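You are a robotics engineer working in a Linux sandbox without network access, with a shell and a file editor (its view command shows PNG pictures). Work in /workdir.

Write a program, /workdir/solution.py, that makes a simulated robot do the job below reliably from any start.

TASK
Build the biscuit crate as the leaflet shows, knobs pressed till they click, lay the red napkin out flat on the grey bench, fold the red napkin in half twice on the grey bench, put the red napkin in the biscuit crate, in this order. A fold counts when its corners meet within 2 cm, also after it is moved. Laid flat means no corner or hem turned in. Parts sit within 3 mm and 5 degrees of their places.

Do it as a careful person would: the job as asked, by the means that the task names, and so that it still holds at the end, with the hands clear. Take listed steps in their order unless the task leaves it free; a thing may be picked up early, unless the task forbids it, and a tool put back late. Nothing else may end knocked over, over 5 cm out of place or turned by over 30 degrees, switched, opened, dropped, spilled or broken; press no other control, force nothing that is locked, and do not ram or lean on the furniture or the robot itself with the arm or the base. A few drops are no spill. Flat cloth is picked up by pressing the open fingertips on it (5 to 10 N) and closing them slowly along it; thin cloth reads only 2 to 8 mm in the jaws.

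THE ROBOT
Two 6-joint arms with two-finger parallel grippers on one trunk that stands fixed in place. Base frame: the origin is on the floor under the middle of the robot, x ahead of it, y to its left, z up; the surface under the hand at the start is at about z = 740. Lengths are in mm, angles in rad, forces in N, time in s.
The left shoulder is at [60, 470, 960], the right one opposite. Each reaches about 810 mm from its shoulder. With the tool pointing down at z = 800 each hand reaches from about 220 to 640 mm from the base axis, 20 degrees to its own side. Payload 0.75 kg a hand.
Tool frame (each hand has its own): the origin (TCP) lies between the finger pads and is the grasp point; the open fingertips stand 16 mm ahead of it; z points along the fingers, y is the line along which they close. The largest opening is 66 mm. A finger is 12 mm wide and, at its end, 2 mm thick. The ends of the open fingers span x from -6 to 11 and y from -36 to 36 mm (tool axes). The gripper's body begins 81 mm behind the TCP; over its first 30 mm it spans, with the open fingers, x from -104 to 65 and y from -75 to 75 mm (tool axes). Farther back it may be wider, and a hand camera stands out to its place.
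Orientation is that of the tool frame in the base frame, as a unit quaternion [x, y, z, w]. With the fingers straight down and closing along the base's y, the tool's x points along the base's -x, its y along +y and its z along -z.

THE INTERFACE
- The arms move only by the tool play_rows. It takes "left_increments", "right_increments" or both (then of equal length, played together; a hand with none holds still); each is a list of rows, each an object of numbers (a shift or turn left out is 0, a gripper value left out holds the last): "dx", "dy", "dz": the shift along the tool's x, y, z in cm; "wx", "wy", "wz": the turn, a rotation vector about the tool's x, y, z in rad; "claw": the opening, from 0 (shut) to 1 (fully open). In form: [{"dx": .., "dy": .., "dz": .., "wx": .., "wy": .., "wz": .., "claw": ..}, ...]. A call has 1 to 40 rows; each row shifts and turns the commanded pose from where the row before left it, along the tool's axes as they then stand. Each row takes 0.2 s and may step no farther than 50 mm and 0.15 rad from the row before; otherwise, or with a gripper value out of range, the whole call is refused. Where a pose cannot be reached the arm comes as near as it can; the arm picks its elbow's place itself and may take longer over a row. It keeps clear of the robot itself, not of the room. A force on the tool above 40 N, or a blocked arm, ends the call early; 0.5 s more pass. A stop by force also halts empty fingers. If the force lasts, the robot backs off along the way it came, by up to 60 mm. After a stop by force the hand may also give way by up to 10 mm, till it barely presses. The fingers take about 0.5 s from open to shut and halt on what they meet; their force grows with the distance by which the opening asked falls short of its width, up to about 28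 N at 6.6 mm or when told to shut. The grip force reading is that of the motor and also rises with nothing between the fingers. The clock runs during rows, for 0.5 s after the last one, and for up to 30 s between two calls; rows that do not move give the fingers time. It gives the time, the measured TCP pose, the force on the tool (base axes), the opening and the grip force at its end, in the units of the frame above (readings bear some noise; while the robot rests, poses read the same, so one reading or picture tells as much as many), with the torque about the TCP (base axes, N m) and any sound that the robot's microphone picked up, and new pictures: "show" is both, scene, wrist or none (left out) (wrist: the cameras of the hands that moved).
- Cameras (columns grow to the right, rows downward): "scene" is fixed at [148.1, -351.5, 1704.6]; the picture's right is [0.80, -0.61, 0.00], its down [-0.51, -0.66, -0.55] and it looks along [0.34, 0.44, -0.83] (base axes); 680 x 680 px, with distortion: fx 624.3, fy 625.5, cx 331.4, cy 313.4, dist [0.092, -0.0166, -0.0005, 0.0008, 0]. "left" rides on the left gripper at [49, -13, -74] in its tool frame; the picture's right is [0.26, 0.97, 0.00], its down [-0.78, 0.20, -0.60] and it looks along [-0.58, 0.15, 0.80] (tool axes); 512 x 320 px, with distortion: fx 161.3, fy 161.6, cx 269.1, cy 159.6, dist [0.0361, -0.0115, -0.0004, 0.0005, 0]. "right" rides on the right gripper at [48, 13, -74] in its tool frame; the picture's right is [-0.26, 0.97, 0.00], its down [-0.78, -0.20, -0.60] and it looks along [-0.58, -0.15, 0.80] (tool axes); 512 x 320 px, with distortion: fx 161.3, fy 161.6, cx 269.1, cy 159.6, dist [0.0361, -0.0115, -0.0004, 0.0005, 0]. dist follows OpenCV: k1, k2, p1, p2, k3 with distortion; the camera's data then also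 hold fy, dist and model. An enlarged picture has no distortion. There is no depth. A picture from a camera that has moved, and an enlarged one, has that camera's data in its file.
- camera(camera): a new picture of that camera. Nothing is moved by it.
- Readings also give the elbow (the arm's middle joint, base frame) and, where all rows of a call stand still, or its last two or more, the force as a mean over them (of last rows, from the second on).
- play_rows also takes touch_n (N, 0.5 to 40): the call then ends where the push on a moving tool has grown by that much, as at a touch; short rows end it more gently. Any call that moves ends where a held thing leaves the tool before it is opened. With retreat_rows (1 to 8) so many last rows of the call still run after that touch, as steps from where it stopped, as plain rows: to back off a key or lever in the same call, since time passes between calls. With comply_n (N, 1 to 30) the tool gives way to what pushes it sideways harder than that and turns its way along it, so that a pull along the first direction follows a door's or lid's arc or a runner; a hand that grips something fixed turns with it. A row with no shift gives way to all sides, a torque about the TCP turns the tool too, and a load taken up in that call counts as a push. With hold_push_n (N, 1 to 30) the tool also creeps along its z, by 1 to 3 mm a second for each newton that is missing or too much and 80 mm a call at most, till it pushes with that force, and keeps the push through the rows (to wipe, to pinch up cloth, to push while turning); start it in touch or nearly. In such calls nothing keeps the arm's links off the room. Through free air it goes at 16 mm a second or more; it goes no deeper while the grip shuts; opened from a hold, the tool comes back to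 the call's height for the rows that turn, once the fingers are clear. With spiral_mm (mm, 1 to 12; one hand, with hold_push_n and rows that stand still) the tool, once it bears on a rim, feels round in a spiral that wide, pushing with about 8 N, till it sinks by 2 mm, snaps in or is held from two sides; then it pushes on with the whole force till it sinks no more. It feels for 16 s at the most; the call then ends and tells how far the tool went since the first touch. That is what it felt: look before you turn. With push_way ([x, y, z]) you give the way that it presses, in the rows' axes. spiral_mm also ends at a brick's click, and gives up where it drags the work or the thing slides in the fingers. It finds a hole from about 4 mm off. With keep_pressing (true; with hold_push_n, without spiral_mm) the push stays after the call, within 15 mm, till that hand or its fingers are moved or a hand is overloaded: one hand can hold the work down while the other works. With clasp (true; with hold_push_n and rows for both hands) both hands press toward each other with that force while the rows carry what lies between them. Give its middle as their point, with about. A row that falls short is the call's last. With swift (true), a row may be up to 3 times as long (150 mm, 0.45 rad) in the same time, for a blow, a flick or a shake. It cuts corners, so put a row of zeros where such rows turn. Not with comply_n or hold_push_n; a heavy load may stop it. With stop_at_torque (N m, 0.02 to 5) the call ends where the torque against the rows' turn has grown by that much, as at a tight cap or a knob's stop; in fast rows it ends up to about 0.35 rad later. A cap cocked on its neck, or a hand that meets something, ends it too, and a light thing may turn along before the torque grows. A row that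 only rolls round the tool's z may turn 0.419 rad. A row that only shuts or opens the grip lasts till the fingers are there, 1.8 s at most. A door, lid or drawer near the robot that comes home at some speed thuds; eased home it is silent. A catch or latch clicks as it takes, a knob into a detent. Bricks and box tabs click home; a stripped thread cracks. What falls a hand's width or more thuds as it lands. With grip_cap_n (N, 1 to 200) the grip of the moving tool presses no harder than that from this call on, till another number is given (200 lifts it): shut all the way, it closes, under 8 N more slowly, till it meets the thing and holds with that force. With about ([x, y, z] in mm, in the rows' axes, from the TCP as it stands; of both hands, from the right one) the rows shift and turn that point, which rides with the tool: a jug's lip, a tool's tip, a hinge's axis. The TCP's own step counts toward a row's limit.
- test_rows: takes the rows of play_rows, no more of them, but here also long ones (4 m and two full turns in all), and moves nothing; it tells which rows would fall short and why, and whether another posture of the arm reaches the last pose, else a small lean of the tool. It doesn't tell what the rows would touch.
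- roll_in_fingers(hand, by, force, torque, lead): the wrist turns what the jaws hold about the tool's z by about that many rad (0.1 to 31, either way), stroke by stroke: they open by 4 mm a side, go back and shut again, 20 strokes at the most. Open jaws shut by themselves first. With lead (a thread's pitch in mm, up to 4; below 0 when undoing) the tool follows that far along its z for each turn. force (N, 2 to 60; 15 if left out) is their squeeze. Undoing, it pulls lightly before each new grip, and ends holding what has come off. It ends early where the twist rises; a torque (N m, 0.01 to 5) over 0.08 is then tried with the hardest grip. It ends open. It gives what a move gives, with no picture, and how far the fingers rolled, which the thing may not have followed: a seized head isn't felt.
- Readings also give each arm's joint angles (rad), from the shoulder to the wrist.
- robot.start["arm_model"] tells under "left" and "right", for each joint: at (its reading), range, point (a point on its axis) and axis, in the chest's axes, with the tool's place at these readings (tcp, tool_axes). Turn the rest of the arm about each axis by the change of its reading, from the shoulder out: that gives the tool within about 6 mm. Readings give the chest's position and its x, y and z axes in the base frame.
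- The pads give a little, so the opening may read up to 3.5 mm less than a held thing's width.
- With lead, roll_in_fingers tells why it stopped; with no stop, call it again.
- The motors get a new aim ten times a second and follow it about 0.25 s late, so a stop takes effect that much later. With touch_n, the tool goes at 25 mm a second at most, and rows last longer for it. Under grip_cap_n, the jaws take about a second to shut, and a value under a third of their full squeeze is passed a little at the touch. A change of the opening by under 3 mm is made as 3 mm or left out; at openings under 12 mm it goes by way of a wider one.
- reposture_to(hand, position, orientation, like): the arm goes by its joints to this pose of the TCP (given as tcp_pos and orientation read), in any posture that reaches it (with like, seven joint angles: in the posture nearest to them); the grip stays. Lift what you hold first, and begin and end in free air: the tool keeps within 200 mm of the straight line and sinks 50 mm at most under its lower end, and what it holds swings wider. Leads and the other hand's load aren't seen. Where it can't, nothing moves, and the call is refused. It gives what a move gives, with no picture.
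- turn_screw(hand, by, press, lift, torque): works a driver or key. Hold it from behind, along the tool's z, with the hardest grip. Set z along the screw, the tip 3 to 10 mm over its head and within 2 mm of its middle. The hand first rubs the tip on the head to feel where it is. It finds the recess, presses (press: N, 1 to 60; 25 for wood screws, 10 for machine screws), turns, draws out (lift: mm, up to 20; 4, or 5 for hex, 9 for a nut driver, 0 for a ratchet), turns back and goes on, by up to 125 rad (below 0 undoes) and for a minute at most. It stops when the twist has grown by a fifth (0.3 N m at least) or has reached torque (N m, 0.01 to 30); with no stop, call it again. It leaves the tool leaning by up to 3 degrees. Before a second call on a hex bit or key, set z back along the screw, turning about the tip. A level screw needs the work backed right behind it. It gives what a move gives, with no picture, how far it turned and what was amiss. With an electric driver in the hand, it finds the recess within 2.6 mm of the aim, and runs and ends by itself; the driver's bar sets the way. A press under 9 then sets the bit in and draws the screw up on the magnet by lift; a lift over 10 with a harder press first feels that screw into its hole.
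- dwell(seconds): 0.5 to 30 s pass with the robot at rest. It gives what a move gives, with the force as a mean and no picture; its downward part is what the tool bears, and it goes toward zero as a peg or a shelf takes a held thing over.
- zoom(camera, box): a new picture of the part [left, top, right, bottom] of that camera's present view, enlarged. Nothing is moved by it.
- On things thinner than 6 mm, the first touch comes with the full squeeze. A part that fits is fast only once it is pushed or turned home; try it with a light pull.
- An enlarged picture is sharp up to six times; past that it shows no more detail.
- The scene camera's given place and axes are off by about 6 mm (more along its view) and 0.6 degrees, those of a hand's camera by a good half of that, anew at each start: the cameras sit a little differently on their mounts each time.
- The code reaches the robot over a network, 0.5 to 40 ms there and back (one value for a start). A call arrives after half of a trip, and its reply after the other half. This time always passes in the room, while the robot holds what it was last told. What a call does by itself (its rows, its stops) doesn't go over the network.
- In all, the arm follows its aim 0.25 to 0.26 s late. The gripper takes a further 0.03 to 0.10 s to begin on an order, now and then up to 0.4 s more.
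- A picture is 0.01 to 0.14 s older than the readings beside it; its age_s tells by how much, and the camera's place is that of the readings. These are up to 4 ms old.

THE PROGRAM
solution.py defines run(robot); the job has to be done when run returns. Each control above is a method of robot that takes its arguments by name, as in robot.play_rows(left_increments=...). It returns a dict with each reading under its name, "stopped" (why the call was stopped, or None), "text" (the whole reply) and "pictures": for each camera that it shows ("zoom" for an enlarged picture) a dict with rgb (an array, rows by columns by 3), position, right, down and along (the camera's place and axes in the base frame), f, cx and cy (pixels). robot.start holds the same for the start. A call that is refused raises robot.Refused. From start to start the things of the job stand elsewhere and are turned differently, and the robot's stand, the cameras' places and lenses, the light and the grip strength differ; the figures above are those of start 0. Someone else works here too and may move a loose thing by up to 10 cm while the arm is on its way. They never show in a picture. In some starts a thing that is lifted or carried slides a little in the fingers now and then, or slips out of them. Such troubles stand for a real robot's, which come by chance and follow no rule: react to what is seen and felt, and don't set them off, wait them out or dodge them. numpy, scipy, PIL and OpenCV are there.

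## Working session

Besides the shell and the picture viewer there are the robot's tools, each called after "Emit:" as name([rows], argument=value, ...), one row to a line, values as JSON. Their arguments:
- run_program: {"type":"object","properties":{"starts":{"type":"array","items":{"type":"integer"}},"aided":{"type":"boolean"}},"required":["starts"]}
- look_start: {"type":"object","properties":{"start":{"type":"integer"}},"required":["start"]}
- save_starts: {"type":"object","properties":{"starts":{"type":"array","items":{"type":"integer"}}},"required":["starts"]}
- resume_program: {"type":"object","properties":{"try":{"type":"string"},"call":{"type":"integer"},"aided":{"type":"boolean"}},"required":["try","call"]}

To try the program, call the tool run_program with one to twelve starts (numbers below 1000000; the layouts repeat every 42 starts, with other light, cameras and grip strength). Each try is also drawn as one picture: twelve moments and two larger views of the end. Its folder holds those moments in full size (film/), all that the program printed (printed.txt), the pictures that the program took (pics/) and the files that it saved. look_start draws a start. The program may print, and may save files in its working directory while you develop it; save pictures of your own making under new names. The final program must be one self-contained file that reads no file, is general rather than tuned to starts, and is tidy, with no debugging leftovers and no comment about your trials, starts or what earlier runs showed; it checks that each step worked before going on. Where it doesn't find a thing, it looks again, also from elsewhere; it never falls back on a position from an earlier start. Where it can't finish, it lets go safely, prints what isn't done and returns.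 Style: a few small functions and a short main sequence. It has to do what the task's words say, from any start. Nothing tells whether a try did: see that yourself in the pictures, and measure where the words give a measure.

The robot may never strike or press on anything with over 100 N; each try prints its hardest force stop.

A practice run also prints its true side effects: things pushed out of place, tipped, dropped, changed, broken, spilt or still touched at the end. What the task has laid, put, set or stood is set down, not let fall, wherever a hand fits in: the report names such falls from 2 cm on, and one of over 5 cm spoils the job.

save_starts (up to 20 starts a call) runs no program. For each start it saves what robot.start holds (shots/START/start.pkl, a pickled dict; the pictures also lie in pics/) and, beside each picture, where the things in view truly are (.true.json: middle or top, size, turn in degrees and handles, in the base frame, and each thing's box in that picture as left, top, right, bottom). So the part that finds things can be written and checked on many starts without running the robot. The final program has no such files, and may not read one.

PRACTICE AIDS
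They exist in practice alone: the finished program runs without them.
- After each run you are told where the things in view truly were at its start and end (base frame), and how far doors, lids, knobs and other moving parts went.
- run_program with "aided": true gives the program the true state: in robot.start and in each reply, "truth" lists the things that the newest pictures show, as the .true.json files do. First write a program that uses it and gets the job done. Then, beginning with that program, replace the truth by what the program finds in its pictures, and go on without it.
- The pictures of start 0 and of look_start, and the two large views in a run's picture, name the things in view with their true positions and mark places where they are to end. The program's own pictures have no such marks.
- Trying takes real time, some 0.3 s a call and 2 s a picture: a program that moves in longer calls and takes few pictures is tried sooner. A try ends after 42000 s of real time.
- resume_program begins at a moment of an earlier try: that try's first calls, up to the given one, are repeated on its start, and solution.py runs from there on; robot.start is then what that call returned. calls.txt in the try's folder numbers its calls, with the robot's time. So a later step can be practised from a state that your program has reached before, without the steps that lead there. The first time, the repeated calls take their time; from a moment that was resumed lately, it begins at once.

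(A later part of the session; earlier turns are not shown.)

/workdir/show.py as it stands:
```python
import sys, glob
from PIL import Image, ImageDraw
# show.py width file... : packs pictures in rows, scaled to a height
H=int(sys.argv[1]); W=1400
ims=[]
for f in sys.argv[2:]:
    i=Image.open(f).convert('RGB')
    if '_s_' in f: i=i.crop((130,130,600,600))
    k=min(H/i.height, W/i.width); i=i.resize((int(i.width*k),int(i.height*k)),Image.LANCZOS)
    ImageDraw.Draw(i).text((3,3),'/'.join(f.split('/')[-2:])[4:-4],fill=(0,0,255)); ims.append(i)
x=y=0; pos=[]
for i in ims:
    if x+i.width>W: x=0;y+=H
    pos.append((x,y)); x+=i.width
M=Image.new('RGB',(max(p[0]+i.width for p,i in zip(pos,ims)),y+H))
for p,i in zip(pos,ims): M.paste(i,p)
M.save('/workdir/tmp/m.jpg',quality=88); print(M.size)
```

View /workdir/tmp/m.jpg

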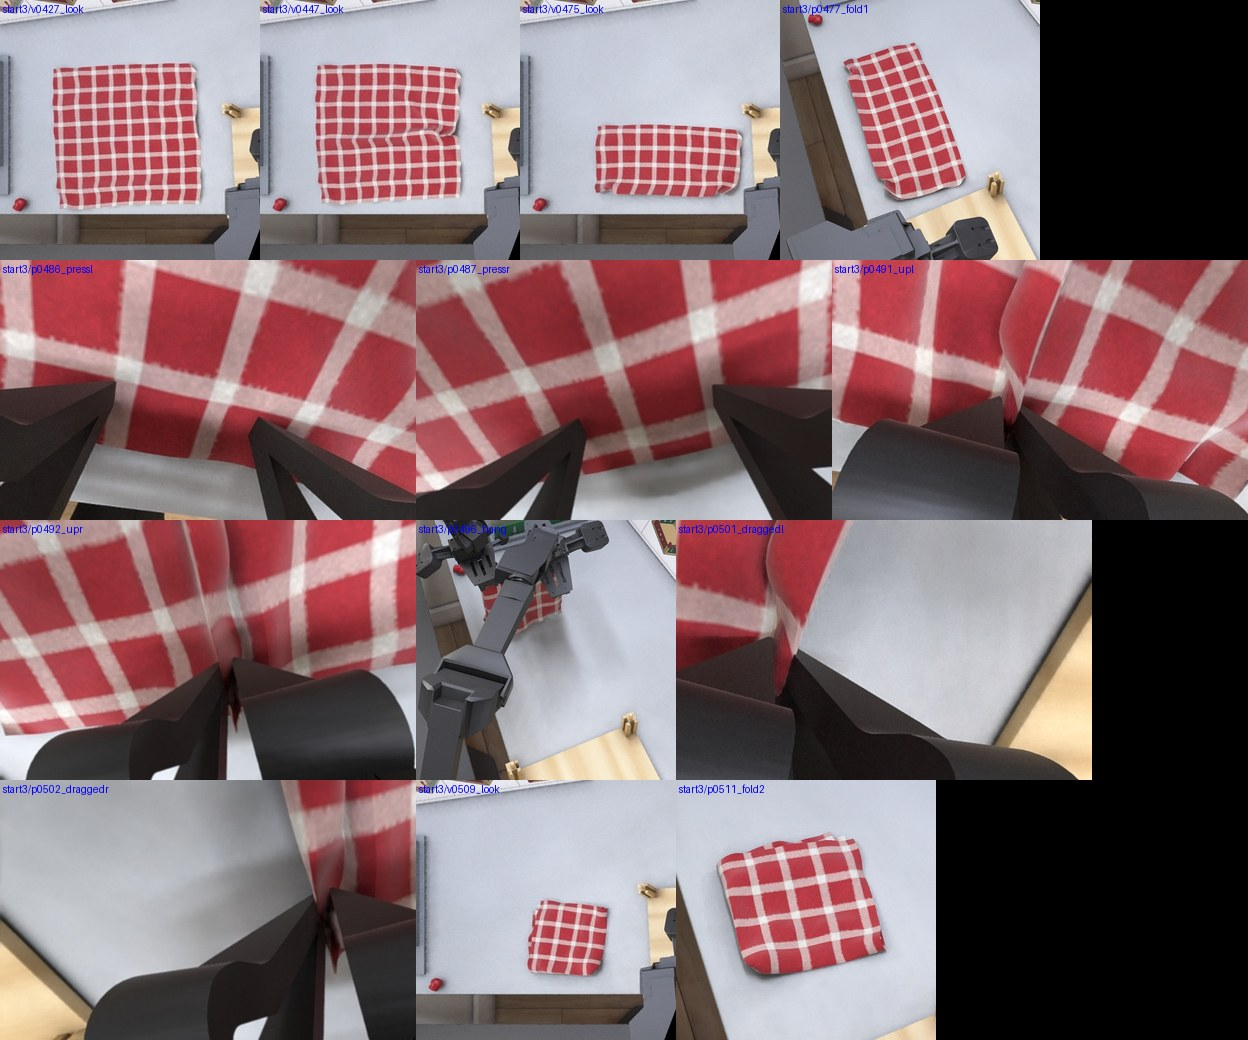

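```bash
cd /workdir; for r in 020 021 022 023 024 025 026 027 028 029 030 031 032 033 034 035 036 037 038 039 042; do echo "== $r"; grep -h "NAP" runs/${r}_start3/log.txt 2>/dev/null | awk '$0 ~ / 7[4-7][0-9]\.00$/' | cut -c1-140 | sed -n '1p;2p;$p'; done; tail -3 runs/049_start3/calls.txt | cut -c1-300; grep -n "^49[6-9]\|^500" runs/049_start3/calls.txt | cut -c1-400
```

```text
== 020
== 021
== 022
== 023
 359 #287    NAP sq [[605, 184, 744], [569, -112, 740], [309, -128, 752], [308, 120, 745]] 0.85 778.00
 380 #305    NAP flat [[604, 184, 745], [569, -112, 740], [312, -152, 741], [279, 150, 741]] 0.90 762.00
 380 #305    NAP flat [[604, 184, 745], [569, -112, 740], [312, -152, 741], [279, 150, 741]] 0.90 762.00
== 024
 361 #289    NAP drag290 [[578, 183, 744], [543, -113, 740], [281, -126, 752], [280, 121, 745]] 0.84 777.00
 363 #291    NAP drag240 [[530, 181, 744], [492, -114, 740], [231, -127, 751], [231, 122, 744]] 0.84 777.00
 409 #306    NAP V4 [[542, 146, 740], [589, -131, 753], [288, -115, 751], [288, 114, 746]] 0.80 778.00
== 025
 373 #291    NAP V2 [[563, 174, 741], [608, -125, 744], [307, -132, 741], [305, 130, 741]] 0.87 766.00
 394 #309    NAP flat [[566, 173, 741], [605, -130, 746], [309, -162, 741], [271, 163, 741]] 0.94 767.00
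 454 #349    NAP fold1 [[279, 149, 748], [344, -141, 752], [289, -147, 741], [284, 163, 741]] 0.41 763.00
== 026
 376 #292    NAP lay45 [[572, 171, 744], [598, -133, 753], [300, -135, 747], [296, 130, 741]] 0.90 771.00
 392 #297    NAP lay0 [[585, 198, 742], [593, -124, 754], [300, -132, 740], [296, 129, 741]] 0.89 768.00
 511 #341    NAP flat [[588, 191, 742], [595, -132, 753], [304, -156, 741], [267, 156, 741]] 0.95 756.00
== 027
== 028
 621 #403    NAP n3 [[508, 217, 748], [577, -96, 751], [314, -173, 741], [251, 145, 741]] 0.83 759.00
 735 #464    NAP n7 [[515, 214, 750], [583, -100, 752], [328, -180, 741], [255, 139, 741]] 0.83 763.00
 837 #525    NAP n11 [[503, 218, 742], [583, -88, 751], [337, -175, 741], [281, 145, 741]] 0.75 759.00
== 029
 547 #357    NAP laid [[434, 181, 742], [448, -144, 755], [447, -166, 741], [452, 164, 741]] 0.49 766.00
 559 #367    NAP fold1 [[435, 181, 742], [448, -143, 755], [447, -165, 741], [452, 163, 741]] 0.53 755.00
 559 #367    NAP fold1 [[435, 181, 742], [448, -143, 755], [447, -165, 741], [452, 163, 741]] 0.53 755.00
== 030
 584 #385    NAP scoopRafter [[449, 137, 743], [449, -163, 752], [443, -202, 743], [464, 118, 741]] 0.49 758.00
 609 #403    NAP bothLafter [[465, 109, 760], [443, -133, 752], [438, -176, 748], [452, 134, 752]] 0.47 778.00
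 668 #442    NAP scoopR2after [[484, 100, 759], [432, -148, 752], [400, -192, 741], [470, 113, 754]] 0.44 769.00
== 031
 516 #348    NAP flat [[588, 191, 742], [595, -132, 753], [304, -156, 741], [267, 156, 741]] 0.95 756.00
 516 #348    NAP flat [[588, 191, 742], [595, -132, 753], [304, -156, 741], [267, 156, 741]] 0.95 756.00
== 032
   0 #368    NAP start [[435, 181, 742], [448, -143, 755], [447, -165, 741], [452, 163, 741]] 0.53 755.00
 572 #376    NAP R1 [[444, 172, 742], [449, -156, 753], [447, -174, 741], [456, 158, 741]] 0.52 753.00
 616 #408    NAP L2 [[449, 188, 744], [454, -140, 753], [452, -158, 741], [461, 173, 741]] 0.51 753.00
== 033
 592 #389    NAP a [[484, 147, 741], [453, -137, 753], [447, -167, 741], [460, 160, 741]] 0.49 758.00
 617 #409    NAP b [[492, 129, 743], [456, -141, 754], [464, -168, 741], [470, 139, 741]] 0.46 764.00
 641 #429    NAP c [[492, 132, 742], [464, -118, 759], [459, -181, 741], [470, 140, 741]] 0.47 765.00
== 034
   0 #342    NAP flat [[588, 191, 742], [595, -132, 753], [304, -156, 741], [267, 156, 741]] 0.95 756.00
   0 #342    NAP flat [[588, 191, 742], [595, -132, 753], [304, -156, 741], [267, 156, 741]] 0.95 756.00
== 035
 602 #419    NAP flat [[591, 199, 742], [593, -128, 751], [283, -135, 741], [267, 185, 741]] 0.95 753.00
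 602 #419    NAP flat [[591, 199, 742], [593, -128, 751], [283, -135, 741], [267, 185, 741]] 0.95 753.00
== 036
 602 #419    NAP flat [[591, 199, 742], [593, -128, 751], [283, -135, 741], [267, 185, 741]] 0.95 753.00
 628 #438    NAP over [[594, 202, 742], [587, -124, 751], [339, -8, 741], [561, 196, 756]] 0.59 772.00
 628 #438    NAP over [[594, 202, 742], [587, -124, 751], [339, -8, 741], [561, 196, 756]] 0.59 772.00
== 037
 824 #610    NAP end [[581, 194, 741], [600, -128, 750], [288, -168, 746], [272, 155, 747]] 0.93 756.00
 824 #610    NAP end [[581, 194, 741], [600, -128, 750], [288, -168, 746], [272, 155, 747]] 0.93 756.00
== 038
 602 #419    NAP flat [[591, 199, 742], [593, -128, 751], [283, -135, 741], [267, 185, 741]] 0.95 753.00
 602 #419    NAP flat [[591, 199, 742], [593, -128, 751], [283, -135, 741], [267, 185, 741]] 0.95 753.00
== 039
 615 #426    NAP flat [[580, 178, 742], [585, -145, 751], [268, -159, 741], [257, 164, 741]] 0.96 751.00
 615 #426    NAP flat [[580, 178, 742], [585, -145, 751], [268, -159, 741], [257, 164, 741]] 0.96 751.00
== 042
 297 #232    NAP round [[492, 236, 741], [371, -2, 746], [580, -133, 741], [477, 88, 742]] 0.56 773.00
 501 #315    NAP round [[493, 215, 741], [384, -18, 743], [559, -182, 741], [524, 79, 755]] 0.65 772.00
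 501 #315    NAP round [[493, 215, 741], [384, -18, 743], [559, -182, 741], [524, 79, 755]] 0.65 772.00
509 736.4 s zoom
510 736.6 s camera
511 736.6 s zoom
496:496 718.9 s zoom
497:497 725.6 s play_rows
498:498 725.7 s camera
499:499 726.6 s play_rows
500:500 726.6 s camera
```

```bash
cd /workdir && ls && wc -l lib/*.py exp/*.py && cat mk.sh last.sh
```

```text
exp
exp0.py
fake.py
last.sh
lib
lib_v1
lib_v2
lib_v3
lib_v4
lib_v5
load.py
mk.sh
montage.py
pics
runs
shots
show.py
solution.py
start0
t1.py
t10.py
t11.py
t12.py
t13.py
t14.py
t15.py
t16.py
t17.py
t18.py
t19.py
t2.py
t20.py
t21.py
t22.py
t23.py
t3.py
t4.py
t5.py
t6.py
t7.py
t8.py
t9.py
tmp
    80 lib/a_geom.py
    38 lib/base0.py
    83 lib/c_eye.py
    65 lib/d_shape.py
    97 lib/dev.py
   178 lib/e_fit.py
    35 lib/f_parts.py
   234 lib/g_arm.py
    80 lib/h_cell.py
    28 lib/i_find.py
   209 lib/j_crate.py
   298 lib/k_knobs.py
   145 lib/l_napkin.py
   156 lib/m_hold.py
   159 lib/n_flat.py
   241 exp/cl.py
    89 exp/cl2.py
    22 exp/e1.py
    15 exp/e10.py
    37 exp/e2.py
    30 exp/e3.py
    36 exp/e4.py
    26 exp/e5.py
    44 exp/e6.py
    82 exp/e7.py
    91 exp/e8.py
    18 exp/e9.py
    15 exp/f1.py
    33 exp/f2.py
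    68 exp/fp.py
    31 exp/fs.py
    41 exp/ft.py
     8 exp/g1.py
    47 exp/n1.py
    19 exp/n10.py
    29 exp/n11.py
    13 exp/n12.py
    19 exp/n13.py
    19 exp/n14.py
    20 exp/n2.py
    23 exp/n3.py
    44 exp/n4.py
    17 exp/n5.py
    39 exp/n6.py
    25 exp/n7.py
    46 exp/n8.py
    19 exp/n9.py
    61 exp/prelude.py
  3252 total
#!/bin/bash
# usage: mk.sh exp-file
cd /workdir; cat lib/[a-z]_*.py lib/dev.py "$@" > solution.py; python3 -c "import ast;ast.parse(open('solution.py').read())"
#!/bin/bash
# last.sh height [dir]
cd /workdir; d=${2:-$(ls -d runs/*|tail -1)}; cat $d/log.txt | cut -c1-220; python3 show.py $1 $(ls $d/[pv]0*.jpg | sort -t/ -k3.2)
```

```bash
cd /workdir && cat lib/a_geom.py lib/c_eye.py lib/g_arm.py lib/h_cell.py
```

```text
import itertools

import cv2
import numpy as np
from scipy import ndimage
from scipy.linalg import block_diag
from scipy.optimize import least_squares
from scipy.spatial import ConvexHull
from scipy.spatial.transform import Rotation

BENCH = 740.0          # height of the bench top
TIP = 16.0             # the fingertips stand this far ahead of the TCP
OPENING = 66.0
X, Y, Z = np.eye(3)


class Failed(Exception):
    """A step did not work."""


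# ---------------------------------------------------------------- geometry

def unit(v):
    v = np.asarray(v, float)
    return v / (np.linalg.norm(v, axis=-1, keepdims=True) + 1e-12)


def rotation(vector):
    return cv2.Rodrigues(np.asarray(vector, float))[0]


def turn(axis, degrees):
    return rotation(unit(axis) * np.radians(degrees))


def frame(p=(0, 0, 0), R=None):
    T = np.eye(4)
    T[:3, 3] = p
    if R is not None:
        T[:3, :3] = R
    return T


def inv(T):
    return frame(-T[:3, :3].T @ T[:3, 3], T[:3, :3].T)


def apply(T, points):
    return np.asarray(points, float) @ T[:3, :3].T + T[:3, 3]


def shifted(T, by):
    return frame(T[:3, 3] + by, T[:3, :3])


def nudged(T, step):
    """T shifted by step[:3] and turned about its own origin by step[3:], both in base axes."""
    return frame(T[:3, 3] + step[:3], rotation(step[3:]) @ T[:3, :3])


def gap(A, B):
    """The step with which nudged() takes A to B."""
    return np.r_[B[:3, 3] - A[:3, 3], Rotation.from_matrix(B[:3, :3] @ A[:3, :3].T).as_rotvec()]


def heading(v):
    return float(np.degrees(np.arctan2(v[1], v[0])))


def wrap(degrees, period=360.0):
    return (degrees + period / 2) % period - period / 2


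def level(degrees):
    return turn(Z, degrees)[:, 0]


def pointing_down(yaw=0.0, lean=0.0, toward=0.0):
    """Tool axes with the fingers down, turned by yaw, then leaning so that they point toward a heading."""
    return turn(np.cross(level(toward), Z), lean) @ turn(Z, yaw) @ np.diag([-1.0, 1.0, -1.0])


# ---------------------------------------------------------------- cameras

def ramp(values, low, high):
    return np.clip((values - low) / (high - low), 0, 1)


class Picture:
    """A picture and the pose of its camera (eye: x to the right, y down, z along the view)."""

    def __init__(self, data, white=(1.0, 1.0, 1.0)):
        self.rgb, self.white = np.asarray(data["rgb"]), white
        self.f, self.centre = float(data["f"]), np.array([data["cx"], data["cy"]], float)
        axes = np.column_stack([data["right"], data["down"], data["along"]])
        self.eye = frame(data["position"], Rotation.from_matrix(axes).as_matrix())
        self.size = np.array(self.rgb.shape[1::-1])
        self.smooth = cv2.GaussianBlur(self.rgb.astype(np.float32), (0, 0), 0.8)
        logs = np.log(self.smooth / np.float32(white) + 4)
        self.redness, self.warmth = logs[..., 0] - logs[..., 1], logs[..., 0] - logs[..., 2]
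        self.known = {}

    def likeness(self, colour):
        """For each pixel, from 0 to 1, how much it looks like a part of this colour."""
        if colour not in self.known:
            red, warm, light = self.redness, self.warmth, self.smooth.max(2)
            self.known[colour] = {
                "red": lambda: ramp(red, 0.35, 0.6) * ramp(warm - red, 0.35, 0.2),
                "pink": lambda: ramp(red, 0.06, 0.14) * ramp(warm - red, 0.3, 0.2),
                "green": lambda: ramp(-red, 0.12, 0.3),
                "wood": lambda: ramp(warm, 0.12, 0.28) * ramp(red, 0.45, 0.33) * ramp(red, -0.05, 0.0),
                "cream": lambda: ramp(warm, 0.04, 0.12) * ramp(warm, 0.5, 0.32) * ramp(red, 0.17, 0.09) * ramp(red, -0.1, -0.04),
                "brown": lambda: ramp(red, 0.17, 0.28) * ramp(red, 0.75, 0.6) * ramp(warm - red, 0.03, 0.1),
                "robot": lambda: ramp(light, 70, 45) * ramp(np.abs(warm) + np.abs(red), 0.3, 0.15),
            }[colour]().astype(np.float32)
        return self.known[colour]

    def project(self, points, eye):
        local = apply(inv(eye), points)
        return self.centre + self.f * local[..., :2] / np.maximum(local[..., 2:], 1.0)

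    def rays(self, pixels, eye):
        flat = (np.asarray(pixels, float) - self.centre) / self.f
        return unit(np.concatenate([flat, np.ones_like(flat[..., :1])], -1)) @ eye[:3, :3].T

    def on_level(self, pixels, eye, height):
        """Where the rays through the pixels meet a level plane."""
        rays = self.rays(pixels, eye)
        return eye[:3, 3] + rays * ((height - eye[2, 3]) / np.minimum(rays[..., 2:], -1e-3))

    def bench_colour(self):
        """The colour cast, taken from the grey bench."""
        grid = np.mgrid[:self.size[0]:4, :self.size[1]:4].reshape(2, -1).T
        spots, at = self.on_level(grid, self.eye, BENCH), (grid[:, 1], grid[:, 0])
        grey = (np.abs(self.redness[at]) < 0.15) & (np.abs(self.warmth[at] - 0.05) < 0.25) & (self.smooth[at].min(1) > 75)
        on_bench = grey & np.all(np.abs(spots[:, :2] - [620, 50]) < [330, 520], axis=1)
        colours = self.smooth[at][on_bench if on_bench.sum() > 100 else grey]
        return np.median(colours / colours[:, 1:2], axis=0)


class Camera:
    """One of the three cameras; it takes enlarged pictures, which have no distortion."""

    def __init__(self, robot, name):
        data = robot.start["pictures"][name]
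        self.robot, self.name, self.dist = robot, name, data.get("dist", [0, 0])
        self.first = Picture(data)
        self.white = self.first.bench_colour()

    def shoot(self, box=None):
        box = (0, 0, *self.first.size) if box is None else box
        return Picture(self.robot.zoom(camera=self.name, box=[int(v) for v in box])["pictures"]["zoom"], self.white)

    def box_round(self, points, eye, margin=0.15):
        """The box in the camera's view, of the view's own shape, that holds the points."""
        local, size = apply(inv(eye), points), self.first.size
        flat = local[:, :2] / np.maximum(local[:, 2:], 1.0)
        r2 = np.minimum((flat ** 2).sum(1, keepdims=True), 4)
        pixels = self.first.centre + self.first.f * flat * (1 + self.dist[0] * r2 + self.dist[1] * r2 ** 2)
        pixels = np.clip(pixels, 0, size)
        half = np.clip((np.ptp(pixels, axis=0) / size).max() * (1 + 2 * margin), 1 / 6.5, 1) * size / 2
        middle = np.clip((pixels.min(0) + pixels.max(0)) / 2, half, size - half)
        return np.r_[middle - half, middle + half].round()


# ---------------------------------------------------------------- arms

UPPER, FOREARM, HAND, ELBOW_OFFSET = 305.85, 300.0, 199.8, 0.196
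FLANGE = np.array([[0.0, 0, 1], [0, 1, 0], [-1, 0, 0]])
LIMITS = np.array([[-2.9, 2.9], [-1.7, 1.19], [0.5, 2.9], [-2.9, 2.9], [-1.65, 2.05], [-2.9, 2.9]])
EASY = np.array([0, 0, 0, 0, 1.0, 0])
STIFFNESS = np.array([200, 200, 200, 60, 60, 60]) * 1e3      # N mm / rad
HAND_BOXES = (((-26, 26), (-79, 79), (-98, -70)), ((20, 69), (-35, 35), (-95, -64)),      # the hand's body in tool axes, with a margin
              ((-122, -22), (-28, 28), (-140, -88)), ((-45, 45), (-45, 45), (-250, -98)))
HAND_CORNERS = np.vstack([block(*box) for box in HAND_BOXES])


def links(q):
    """Elbow, wrist and tool pose at the joint angles q, from the shoulder."""
    waist = rotation(q[0] * Z)
    fore = waist @ rotation((q[1] + q[2] - np.pi / 2) * Y) @ rotation(q[3] * X)
    R = fore @ rotation(q[4] * Y) @ rotation(q[5] * X) @ FLANGE
    elbow = UPPER * waist @ [np.sin(q[1] + ELBOW_OFFSET), 0, np.cos(q[1] + ELBOW_OFFSET)]
    wrist = elbow + FOREARM * fore[:, 0]
    return elbow, wrist, frame(wrist + HAND * R[:, 2], R)


def angles(T, near):
    """Joint angles for a tool pose (from the shoulder), the wrist's as near as can be to `near`."""
    w = T[:3, 3] - HAND * T[:3, 2]
    span = np.linalg.norm(w)
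    bend = np.arccos(np.clip((span ** 2 - UPPER ** 2 - FOREARM ** 2) / (2 * UPPER * FOREARM), -1, 1))
    q = [np.arctan2(w[1], w[0]),
         np.arccos(w[2] / span) - np.arctan2(FOREARM * np.sin(bend), UPPER + FOREARM * np.cos(bend)) - ELBOW_OFFSET,
         bend + ELBOW_OFFSET]
    rest = (rotation(q[0] * Z) @ rotation((q[1] + q[2] - np.pi / 2) * Y)).T @ T[:3, :3] @ FLANGE.T
    a, b, c = np.arctan2(rest[1, 0], -rest[2, 0]), np.arccos(np.clip(rest[0, 0], -1, 1)), np.arctan2(rest[0, 1], rest[0, 2])
    wrists = [near[3:] + wrap(np.array(v) - near[3:], 2 * np.pi) for v in ((a, b, c), (a + np.pi, -b, c + np.pi))]
    return np.r_[q, min(wrists, key=lambda v: np.abs(v - near[3:]) @ [1, 1, 0.3])]


def lags(q):
    """How far friction and weight hold each joint back while its reading rises, and while it falls."""
    lifting = 0.65 + 0.004 * np.hypot(*links(q)[1][:2])
    return np.radians([[-0.12, 0.25, 0.0, -0.15, -0.25, -0.15], [0.12, lifting, 0.7, 0.15, 0.25, 0.15]])


def line(start, *stops, step=25.0):
    """Poses along straight lines from the start through the stops."""
    path = [start]
    for T in stops:
        A, d = path[-1], gap(path[-1], T)
        n = int(np.ceil(max(np.linalg.norm(d[:3]) / step, np.linalg.norm(d[3:]) / min(0.1, step / 150), 0.5)))
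        path += [nudged(A, d * (i + 1) / n) for i in range(n)]
    return path[1:]


class Arm:
    """One arm. pose is where the tool truly is, goal where it was last sent, aim what the motors were told for that."""

    def __init__(self, robot, side):
        self.robot, self.side, self.camera = robot, side, Camera(robot, side)
        self.signs = np.array([-1, 1, 1, -1, 1, -1]) if side == "left" else np.ones(6)
        self.shoulder = np.add(robot.start["chest position"], robot.start["arm_model"][side]["point"][1])
        self.errors = np.zeros(15)       # of the joints' zeros, of the shoulder's place, and of the camera's mount
        self.sightings, self.clicks = [], 0
        self.read(robot.start)
        self.goal, self.q, self.aim, self.way = self.pose, self.joints, self.told(self.joints), np.ones(6)
        self.at, self.trim = self.joints, np.zeros(6)
        self.wall = 618.0                # the room's left wall lies beyond this
        self.mount = inv(self.aim) @ self.camera.first.eye

    def read(self, reply):
        get = lambda name: np.array(reply[f"{self.side}_{name}"], float)
        told = frame(get("tcp_pos") - self.shoulder, Rotation.from_quat(get("orientation")).as_matrix())
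        self.joints = angles(told, np.delete(get("joint angles"), 2) * self.signs)
        self.width, self.force = float(get("width")), get("wrist_force")
        self.stopped = reply["stopped"]
        self.clicks += any(line.startswith("heard") and ("snap" in line or "click" in line) for line in reply["text"].splitlines())
        self.torque = get("torque")

    @property
    def pose(self):
        return self.forward(self.joints, self.errors)

    def told(self, q):
        return shifted(links(q)[2], self.shoulder)

    def forward(self, q, errors):
        return shifted(links(q + errors[:6])[2], self.shoulder + errors[6:9])

    def posture(self, T, near=EASY):
        """The joint readings at which the tool truly is at T; None where it is out of reach."""
        q = angles(shifted(T, -self.shoulder - self.errors[6:9]), near) - self.errors[:6]
        clear = (HAND_CORNERS @ T[1, :3]).max() + T[1, 3] < self.wall
        return q if clear and np.all(q > LIMITS[:, 0]) and np.all(q < LIMITS[:, 1]) else None

    def postures(self, path, q):
        """The joint readings along a path that begins next to q; None where the arm cannot follow it."""
        found = [q]
        for T in path:
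            found.append(self.posture(T, found[-1]))
            if found[-1] is None or np.abs(found[-1] - found[-2]).max() > 0.6:
                return None
        return found[1:]

    # the camera on the hand

    def joints_of(self, picture):
        return angles(shifted(picture.eye @ inv(self.mount), -self.shoulder), self.joints)

    def eye(self, q, errors=None):
        errors = self.errors if errors is None else errors
        return self.forward(q, errors) @ nudged(self.mount, errors[9:])

    def learn(self, q, eye):
        """Takes in where the camera was found to be at these joint readings, and works out the arm's errors anew."""
        noise = eye.doubt + np.diag(np.repeat([0.3, 0.001], 3)) ** 2
        self.sightings.append((q, eye.T, np.linalg.cholesky(np.linalg.inv(noise)).T))
        usual = np.r_[np.radians([1, 0.7, 0.7, 3, 3, 3]), 5, 5, 3, 4, 4, 4, np.radians([0.35] * 3)]
        misses = lambda x: np.concatenate([x] + [w @ gap(self.eye(q, x * usual), T) for q, T, w in self.sightings])
        self.errors = least_squares(misses, self.errors / usual, loss="soft_l1", f_scale=3).x * usual

    # moving

    def aim_for(self, q, lead=True):
        """What to tell the motors for these readings."""
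        if lead:
            moves = np.abs(q - self.at) > 0.0015
            self.way, self.at = np.where(moves, np.sign(q - self.at), self.way), np.where(moves, q, self.at)
        self.q = q
        return self.told(q - np.where(self.way > 0, *lags(q)) + self.trim)

    def aims(self, path, lead):
        postures = self.postures(path, self.q)
        if postures is None:
            raise Failed(f"the {self.side} arm cannot reach {path[-1][:3, 3].round()}")
        return [self.aim] + [self.aim_for(q, lead) for q in postures]

    def took(self, reply, path, aims, exact):
        """Notes a reply. After a stop, or a push that the robot made by itself, the aim is about where the tool is."""
        self.read(reply)
        self.goal, self.aim = path[-1], aims[-1]
        if self.stopped or not exact:
            self.goal, self.q, self.aim, self.trim = self.pose, self.joints, self.told(self.joints - lags(self.joints).mean(0)), np.zeros(6)
        self.at = np.where(np.abs(self.joints - self.at) > 0.009, self.joints, self.at)

    def play(self, path, width=None, lead=True, **options):
        return play({self: path}, width, lead, **options)

    def move(self, *stops, step=25.0, rest=0, **options):
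        path = line(self.goal, *stops, step=step)
        return self.play(path + path[-1:] * rest, **options)

    def grip(self, width, rows=3, **options):
        self.play([self.goal] * rows, width, **options)

    def settle(self):
        """Reads the arm anew, and from now on allows for what its joints have fallen short by."""
        self.read(self.robot.dwell(seconds=0.5))
        self.trim += 0.5 * np.clip(self.q - self.joints, -0.008, 0.008)

    def relax(self, rows=2):
        """Stops pushing on whatever the tool touches."""
        self.play(line(self.goal, self.pose, step=6) + [self.pose] * rows, lead=False)

    def leaning(self, force):
        """The aim at which the tool, which rests on something, pushes on it with this force."""
        slopes = np.array([gap(links(self.q)[2], links(self.q + 1e-4 * d)[2])[:3] / 1e-4 for d in np.eye(6)])
        self.trim = slopes @ force / STIFFNESS
        return self.aim_for(self.q, False)

    def lean_on(self, force):
        aims = [self.aim] + line(self.aim, self.leaning(force), step=2.5)
        return send({self: [self.goal]}, {self: aims + aims[-1:]})

    def rise(self, height, **options):
        self.move(shifted(self.goal, max(height - self.goal[2, 3], 0) * Z), **options)

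    def off_wall(self, T, q):
        """A pose next to T with room for the hand to turn, and its posture; None if T has that room."""
        short = max(T[1, 3], (T[:3, 3] - HAND * T[:3, 2])[1]) + 135 - self.wall
        postures = self.postures(line(T, shifted(T, -short * Y)), q) if short > 0 else None
        return postures and (shifted(T, -short * Y), postures[-1])

    def swing(self, T, q=None):
        """Goes to T by the joints, through free air."""
        q = self.posture(T) if q is None else q
        if q is None:
            raise Failed(f"the {self.side} arm cannot reach {T[:3, 3].round()}")
        leaving, coming = self.off_wall(self.goal, self.q), self.off_wall(T, q)
        if leaving:
            self.move(leaving[0])
        self.reposture(*(coming or (T, q)))
        if coming:
            self.move(T)

    def reposture(self, T, q, splits=2):
        """One move by the joints, or several where the robot finds no way at once."""
        self.trim = np.zeros(6)
        aim = self.aim_for(q)
        try:
            self.took(self.robot.reposture_to(
                hand=self.side, position=aim[:3, 3].tolist(), orientation=Rotation.from_matrix(aim[:3, :3]).as_quat().tolist(),
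                like=np.insert(q * self.signs, 2, 0).tolist()), [T], [aim], True)
        except self.robot.Refused:
            log('   REFUSED swing', self.side, self.joints, q)
            if not splits:
                raise Failed(f"the {self.side} arm finds no way to {T[:3, 3].round()}")
            self.at, middle = self.joints, (self.joints + q) / 2 - [0, 0.12, 0, 0, 0, 0]
            self.reposture(self.forward(middle, self.errors), middle, splits - 1)
            self.reposture(T, q, splits - 1)


def play(paths, width=None, lead=True, **options):
    """Plays a path for one arm, or equally long ones for both. True if it ran to its end."""
    return send(paths, {arm: arm.aims(path, lead) for arm, path in paths.items()}, width, **options)


def send(paths, aims, width=None, **options):
    count = len(next(iter(aims.values()))) - 1
    rows = {arm: [] for arm in paths}
    for i, opening in enumerate(np.broadcast_to(width, count)):
        steps = {arm: gap(poses[i], poses[i + 1]) for arm, poses in aims.items()}
        parts = int(max(max(np.linalg.norm(d[:3]) / 48, np.linalg.norm(d[3:]) / 0.145) for d in steps.values())) + 1
        for (arm, d), k in itertools.product(steps.items(), range(parts)):
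            axes = nudged(aims[arm][i], d * k / parts)[:3, :3]
            row = dict(zip(("dx", "dy", "dz", "wx", "wy", "wz"), (np.r_[d[:3] @ axes / 10, d[3:] @ axes] / parts).tolist()))
            rows[arm].append(row if opening is None else dict(row, claw=float(opening) / OPENING))
    first = next(iter(paths))
    for i in range(0, len(rows[first]), 40):
        reply = first.robot.play_rows(**{arm.side + "_increments": rows[arm][i:i + 40] for arm in paths}, **options)
        if reply["stopped"]:
            break
    for arm, path in paths.items():
        arm.took(reply, path, aims[arm], "hold_push_n" not in options)
    return not reply["stopped"]


# ---------------------------------------------------------------- looking

CLOSE = (3, 1.5, 0.8, 0.6)               # how far (mm) the rounds of a fit look for an edge
NEAR = (8, 5) + CLOSE
FAR = (30, 20, 12) + NEAR


class Cell:
    """The robot, and what is known of the things on the bench."""

    def __init__(self, robot):
        self.robot = robot
        self.arms = self.left, self.right = Arm(robot, "left"), Arm(robot, "right")
        self.scene = Camera(robot, "scene")
        self.scene_eye = self.scene.first.eye
        self.things, self.base, self.rack = [], None, None
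        self.watcher = self.right        # the arm whose camera is on the crate
        self.chance = np.random.default_rng(0)     # varies the way of a renewed attempt
        self.built = {}                  # the parts on the base, each with its place in the base's frame

    def place_crate(self, T):
        self.base.T = T
        for part, place in self.built.items():
            part.T = T @ place

    def views(self, regions, arms=(), scene=True, trust=1.0):
        """Enlarged pictures of each region (a set of points), each with a Guess of its camera."""
        views = []
        if scene:
            eye = Guess(self.scene_eye, None, 0.3 * trust, 0.02 * trust)
            views += [(self.scene.shoot(self.scene.box_round(points, eye.T)), eye) for points in regions]
        for arm in arms:
            pictures = [arm.camera.shoot(arm.camera.box_round(points, arm.eye(arm.joints))) for points in regions]
            eye = Guess(arm.eye(arm.joints_of(pictures[len(pictures) // 2])), None, trust, 0.15 * trust)
            views += [(picture, eye) for picture in pictures]
        return views

    def fit(self, views, things, reaches=NEAR):
        fit(views, things, [t for t in self.things if t not in things], reaches)


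def aimed(arm, target, distance, bearing, elevation, roll=0.0, off=25.0):
    """The tool pose from which the hand's camera sees the target clear of the fingers."""
    sight = -(np.cos(np.radians(elevation)) * level(bearing) + np.sin(np.radians(elevation)) * Z)
    right = unit(np.cross(Z, sight))
    axes = np.column_stack([right, np.cross(sight, right), sight]) @ turn(Z, roll) @ turn(X, -off)
    return frame(target - distance * sight, axes) @ inv(arm.mount)


def park(*arms):
    for arm in arms:
        T = frame([250, 470 if arm.side == "left" else -450, 1020], pointing_down())
        if not np.allclose(arm.goal, T):
            arm.swing(T)


def calibrate(cell, arm, base):
    """Finds the errors of an arm's readings by looking at the crate's base from several sides."""
    side = 1 if arm.side == "left" else -1
    for distance, turned, elevation, roll in ((300, 0, 55, 0), (260, 35, 65, 50), (300, -30, 45, -40), (240, 20, 80, -50),
                                              (360, 30, 40, 10), (260, -15, 60, 60), (330, 0, 70, 0)):
        target = base.T[:3, 3] + 30 * Z
        T = aimed(arm, target, distance, heading(arm.shoulder - target) + side * turned, elevation, side * roll)
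        if arm.posture(T) is None:
            continue
        arm.swing(T)
        arm.grip(OPENING, 1)
        base.expect(base.T)
        picture = arm.camera.shoot()
        eye = Guess(arm.eye(arm.joints_of(picture)), None, 10, 4)
        cell.fit([(picture, eye)], [base], (30,) + FAR)
        pictures = [arm.camera.shoot(arm.camera.box_round(apply(base.T, block(xs, ys, [0, 80])), eye.T, 0))
                    for xs in ((-140, -40), (40, 140)) for ys in ((-140, -40), (40, 140))]
        cell.fit([(picture, eye) for picture in pictures], [base], CLOSE)
        log('cal', arm.side, base.matched, base.seen, gap(eye.prior, eye.T)[:3], np.degrees(gap(eye.prior, eye.T)[3:]))
        if base.share > 0.45:
            arm.learn(arm.joints_of(pictures[2]), eye)
    log('errors', np.degrees(arm.errors[:6]), arm.errors[6:12])
```

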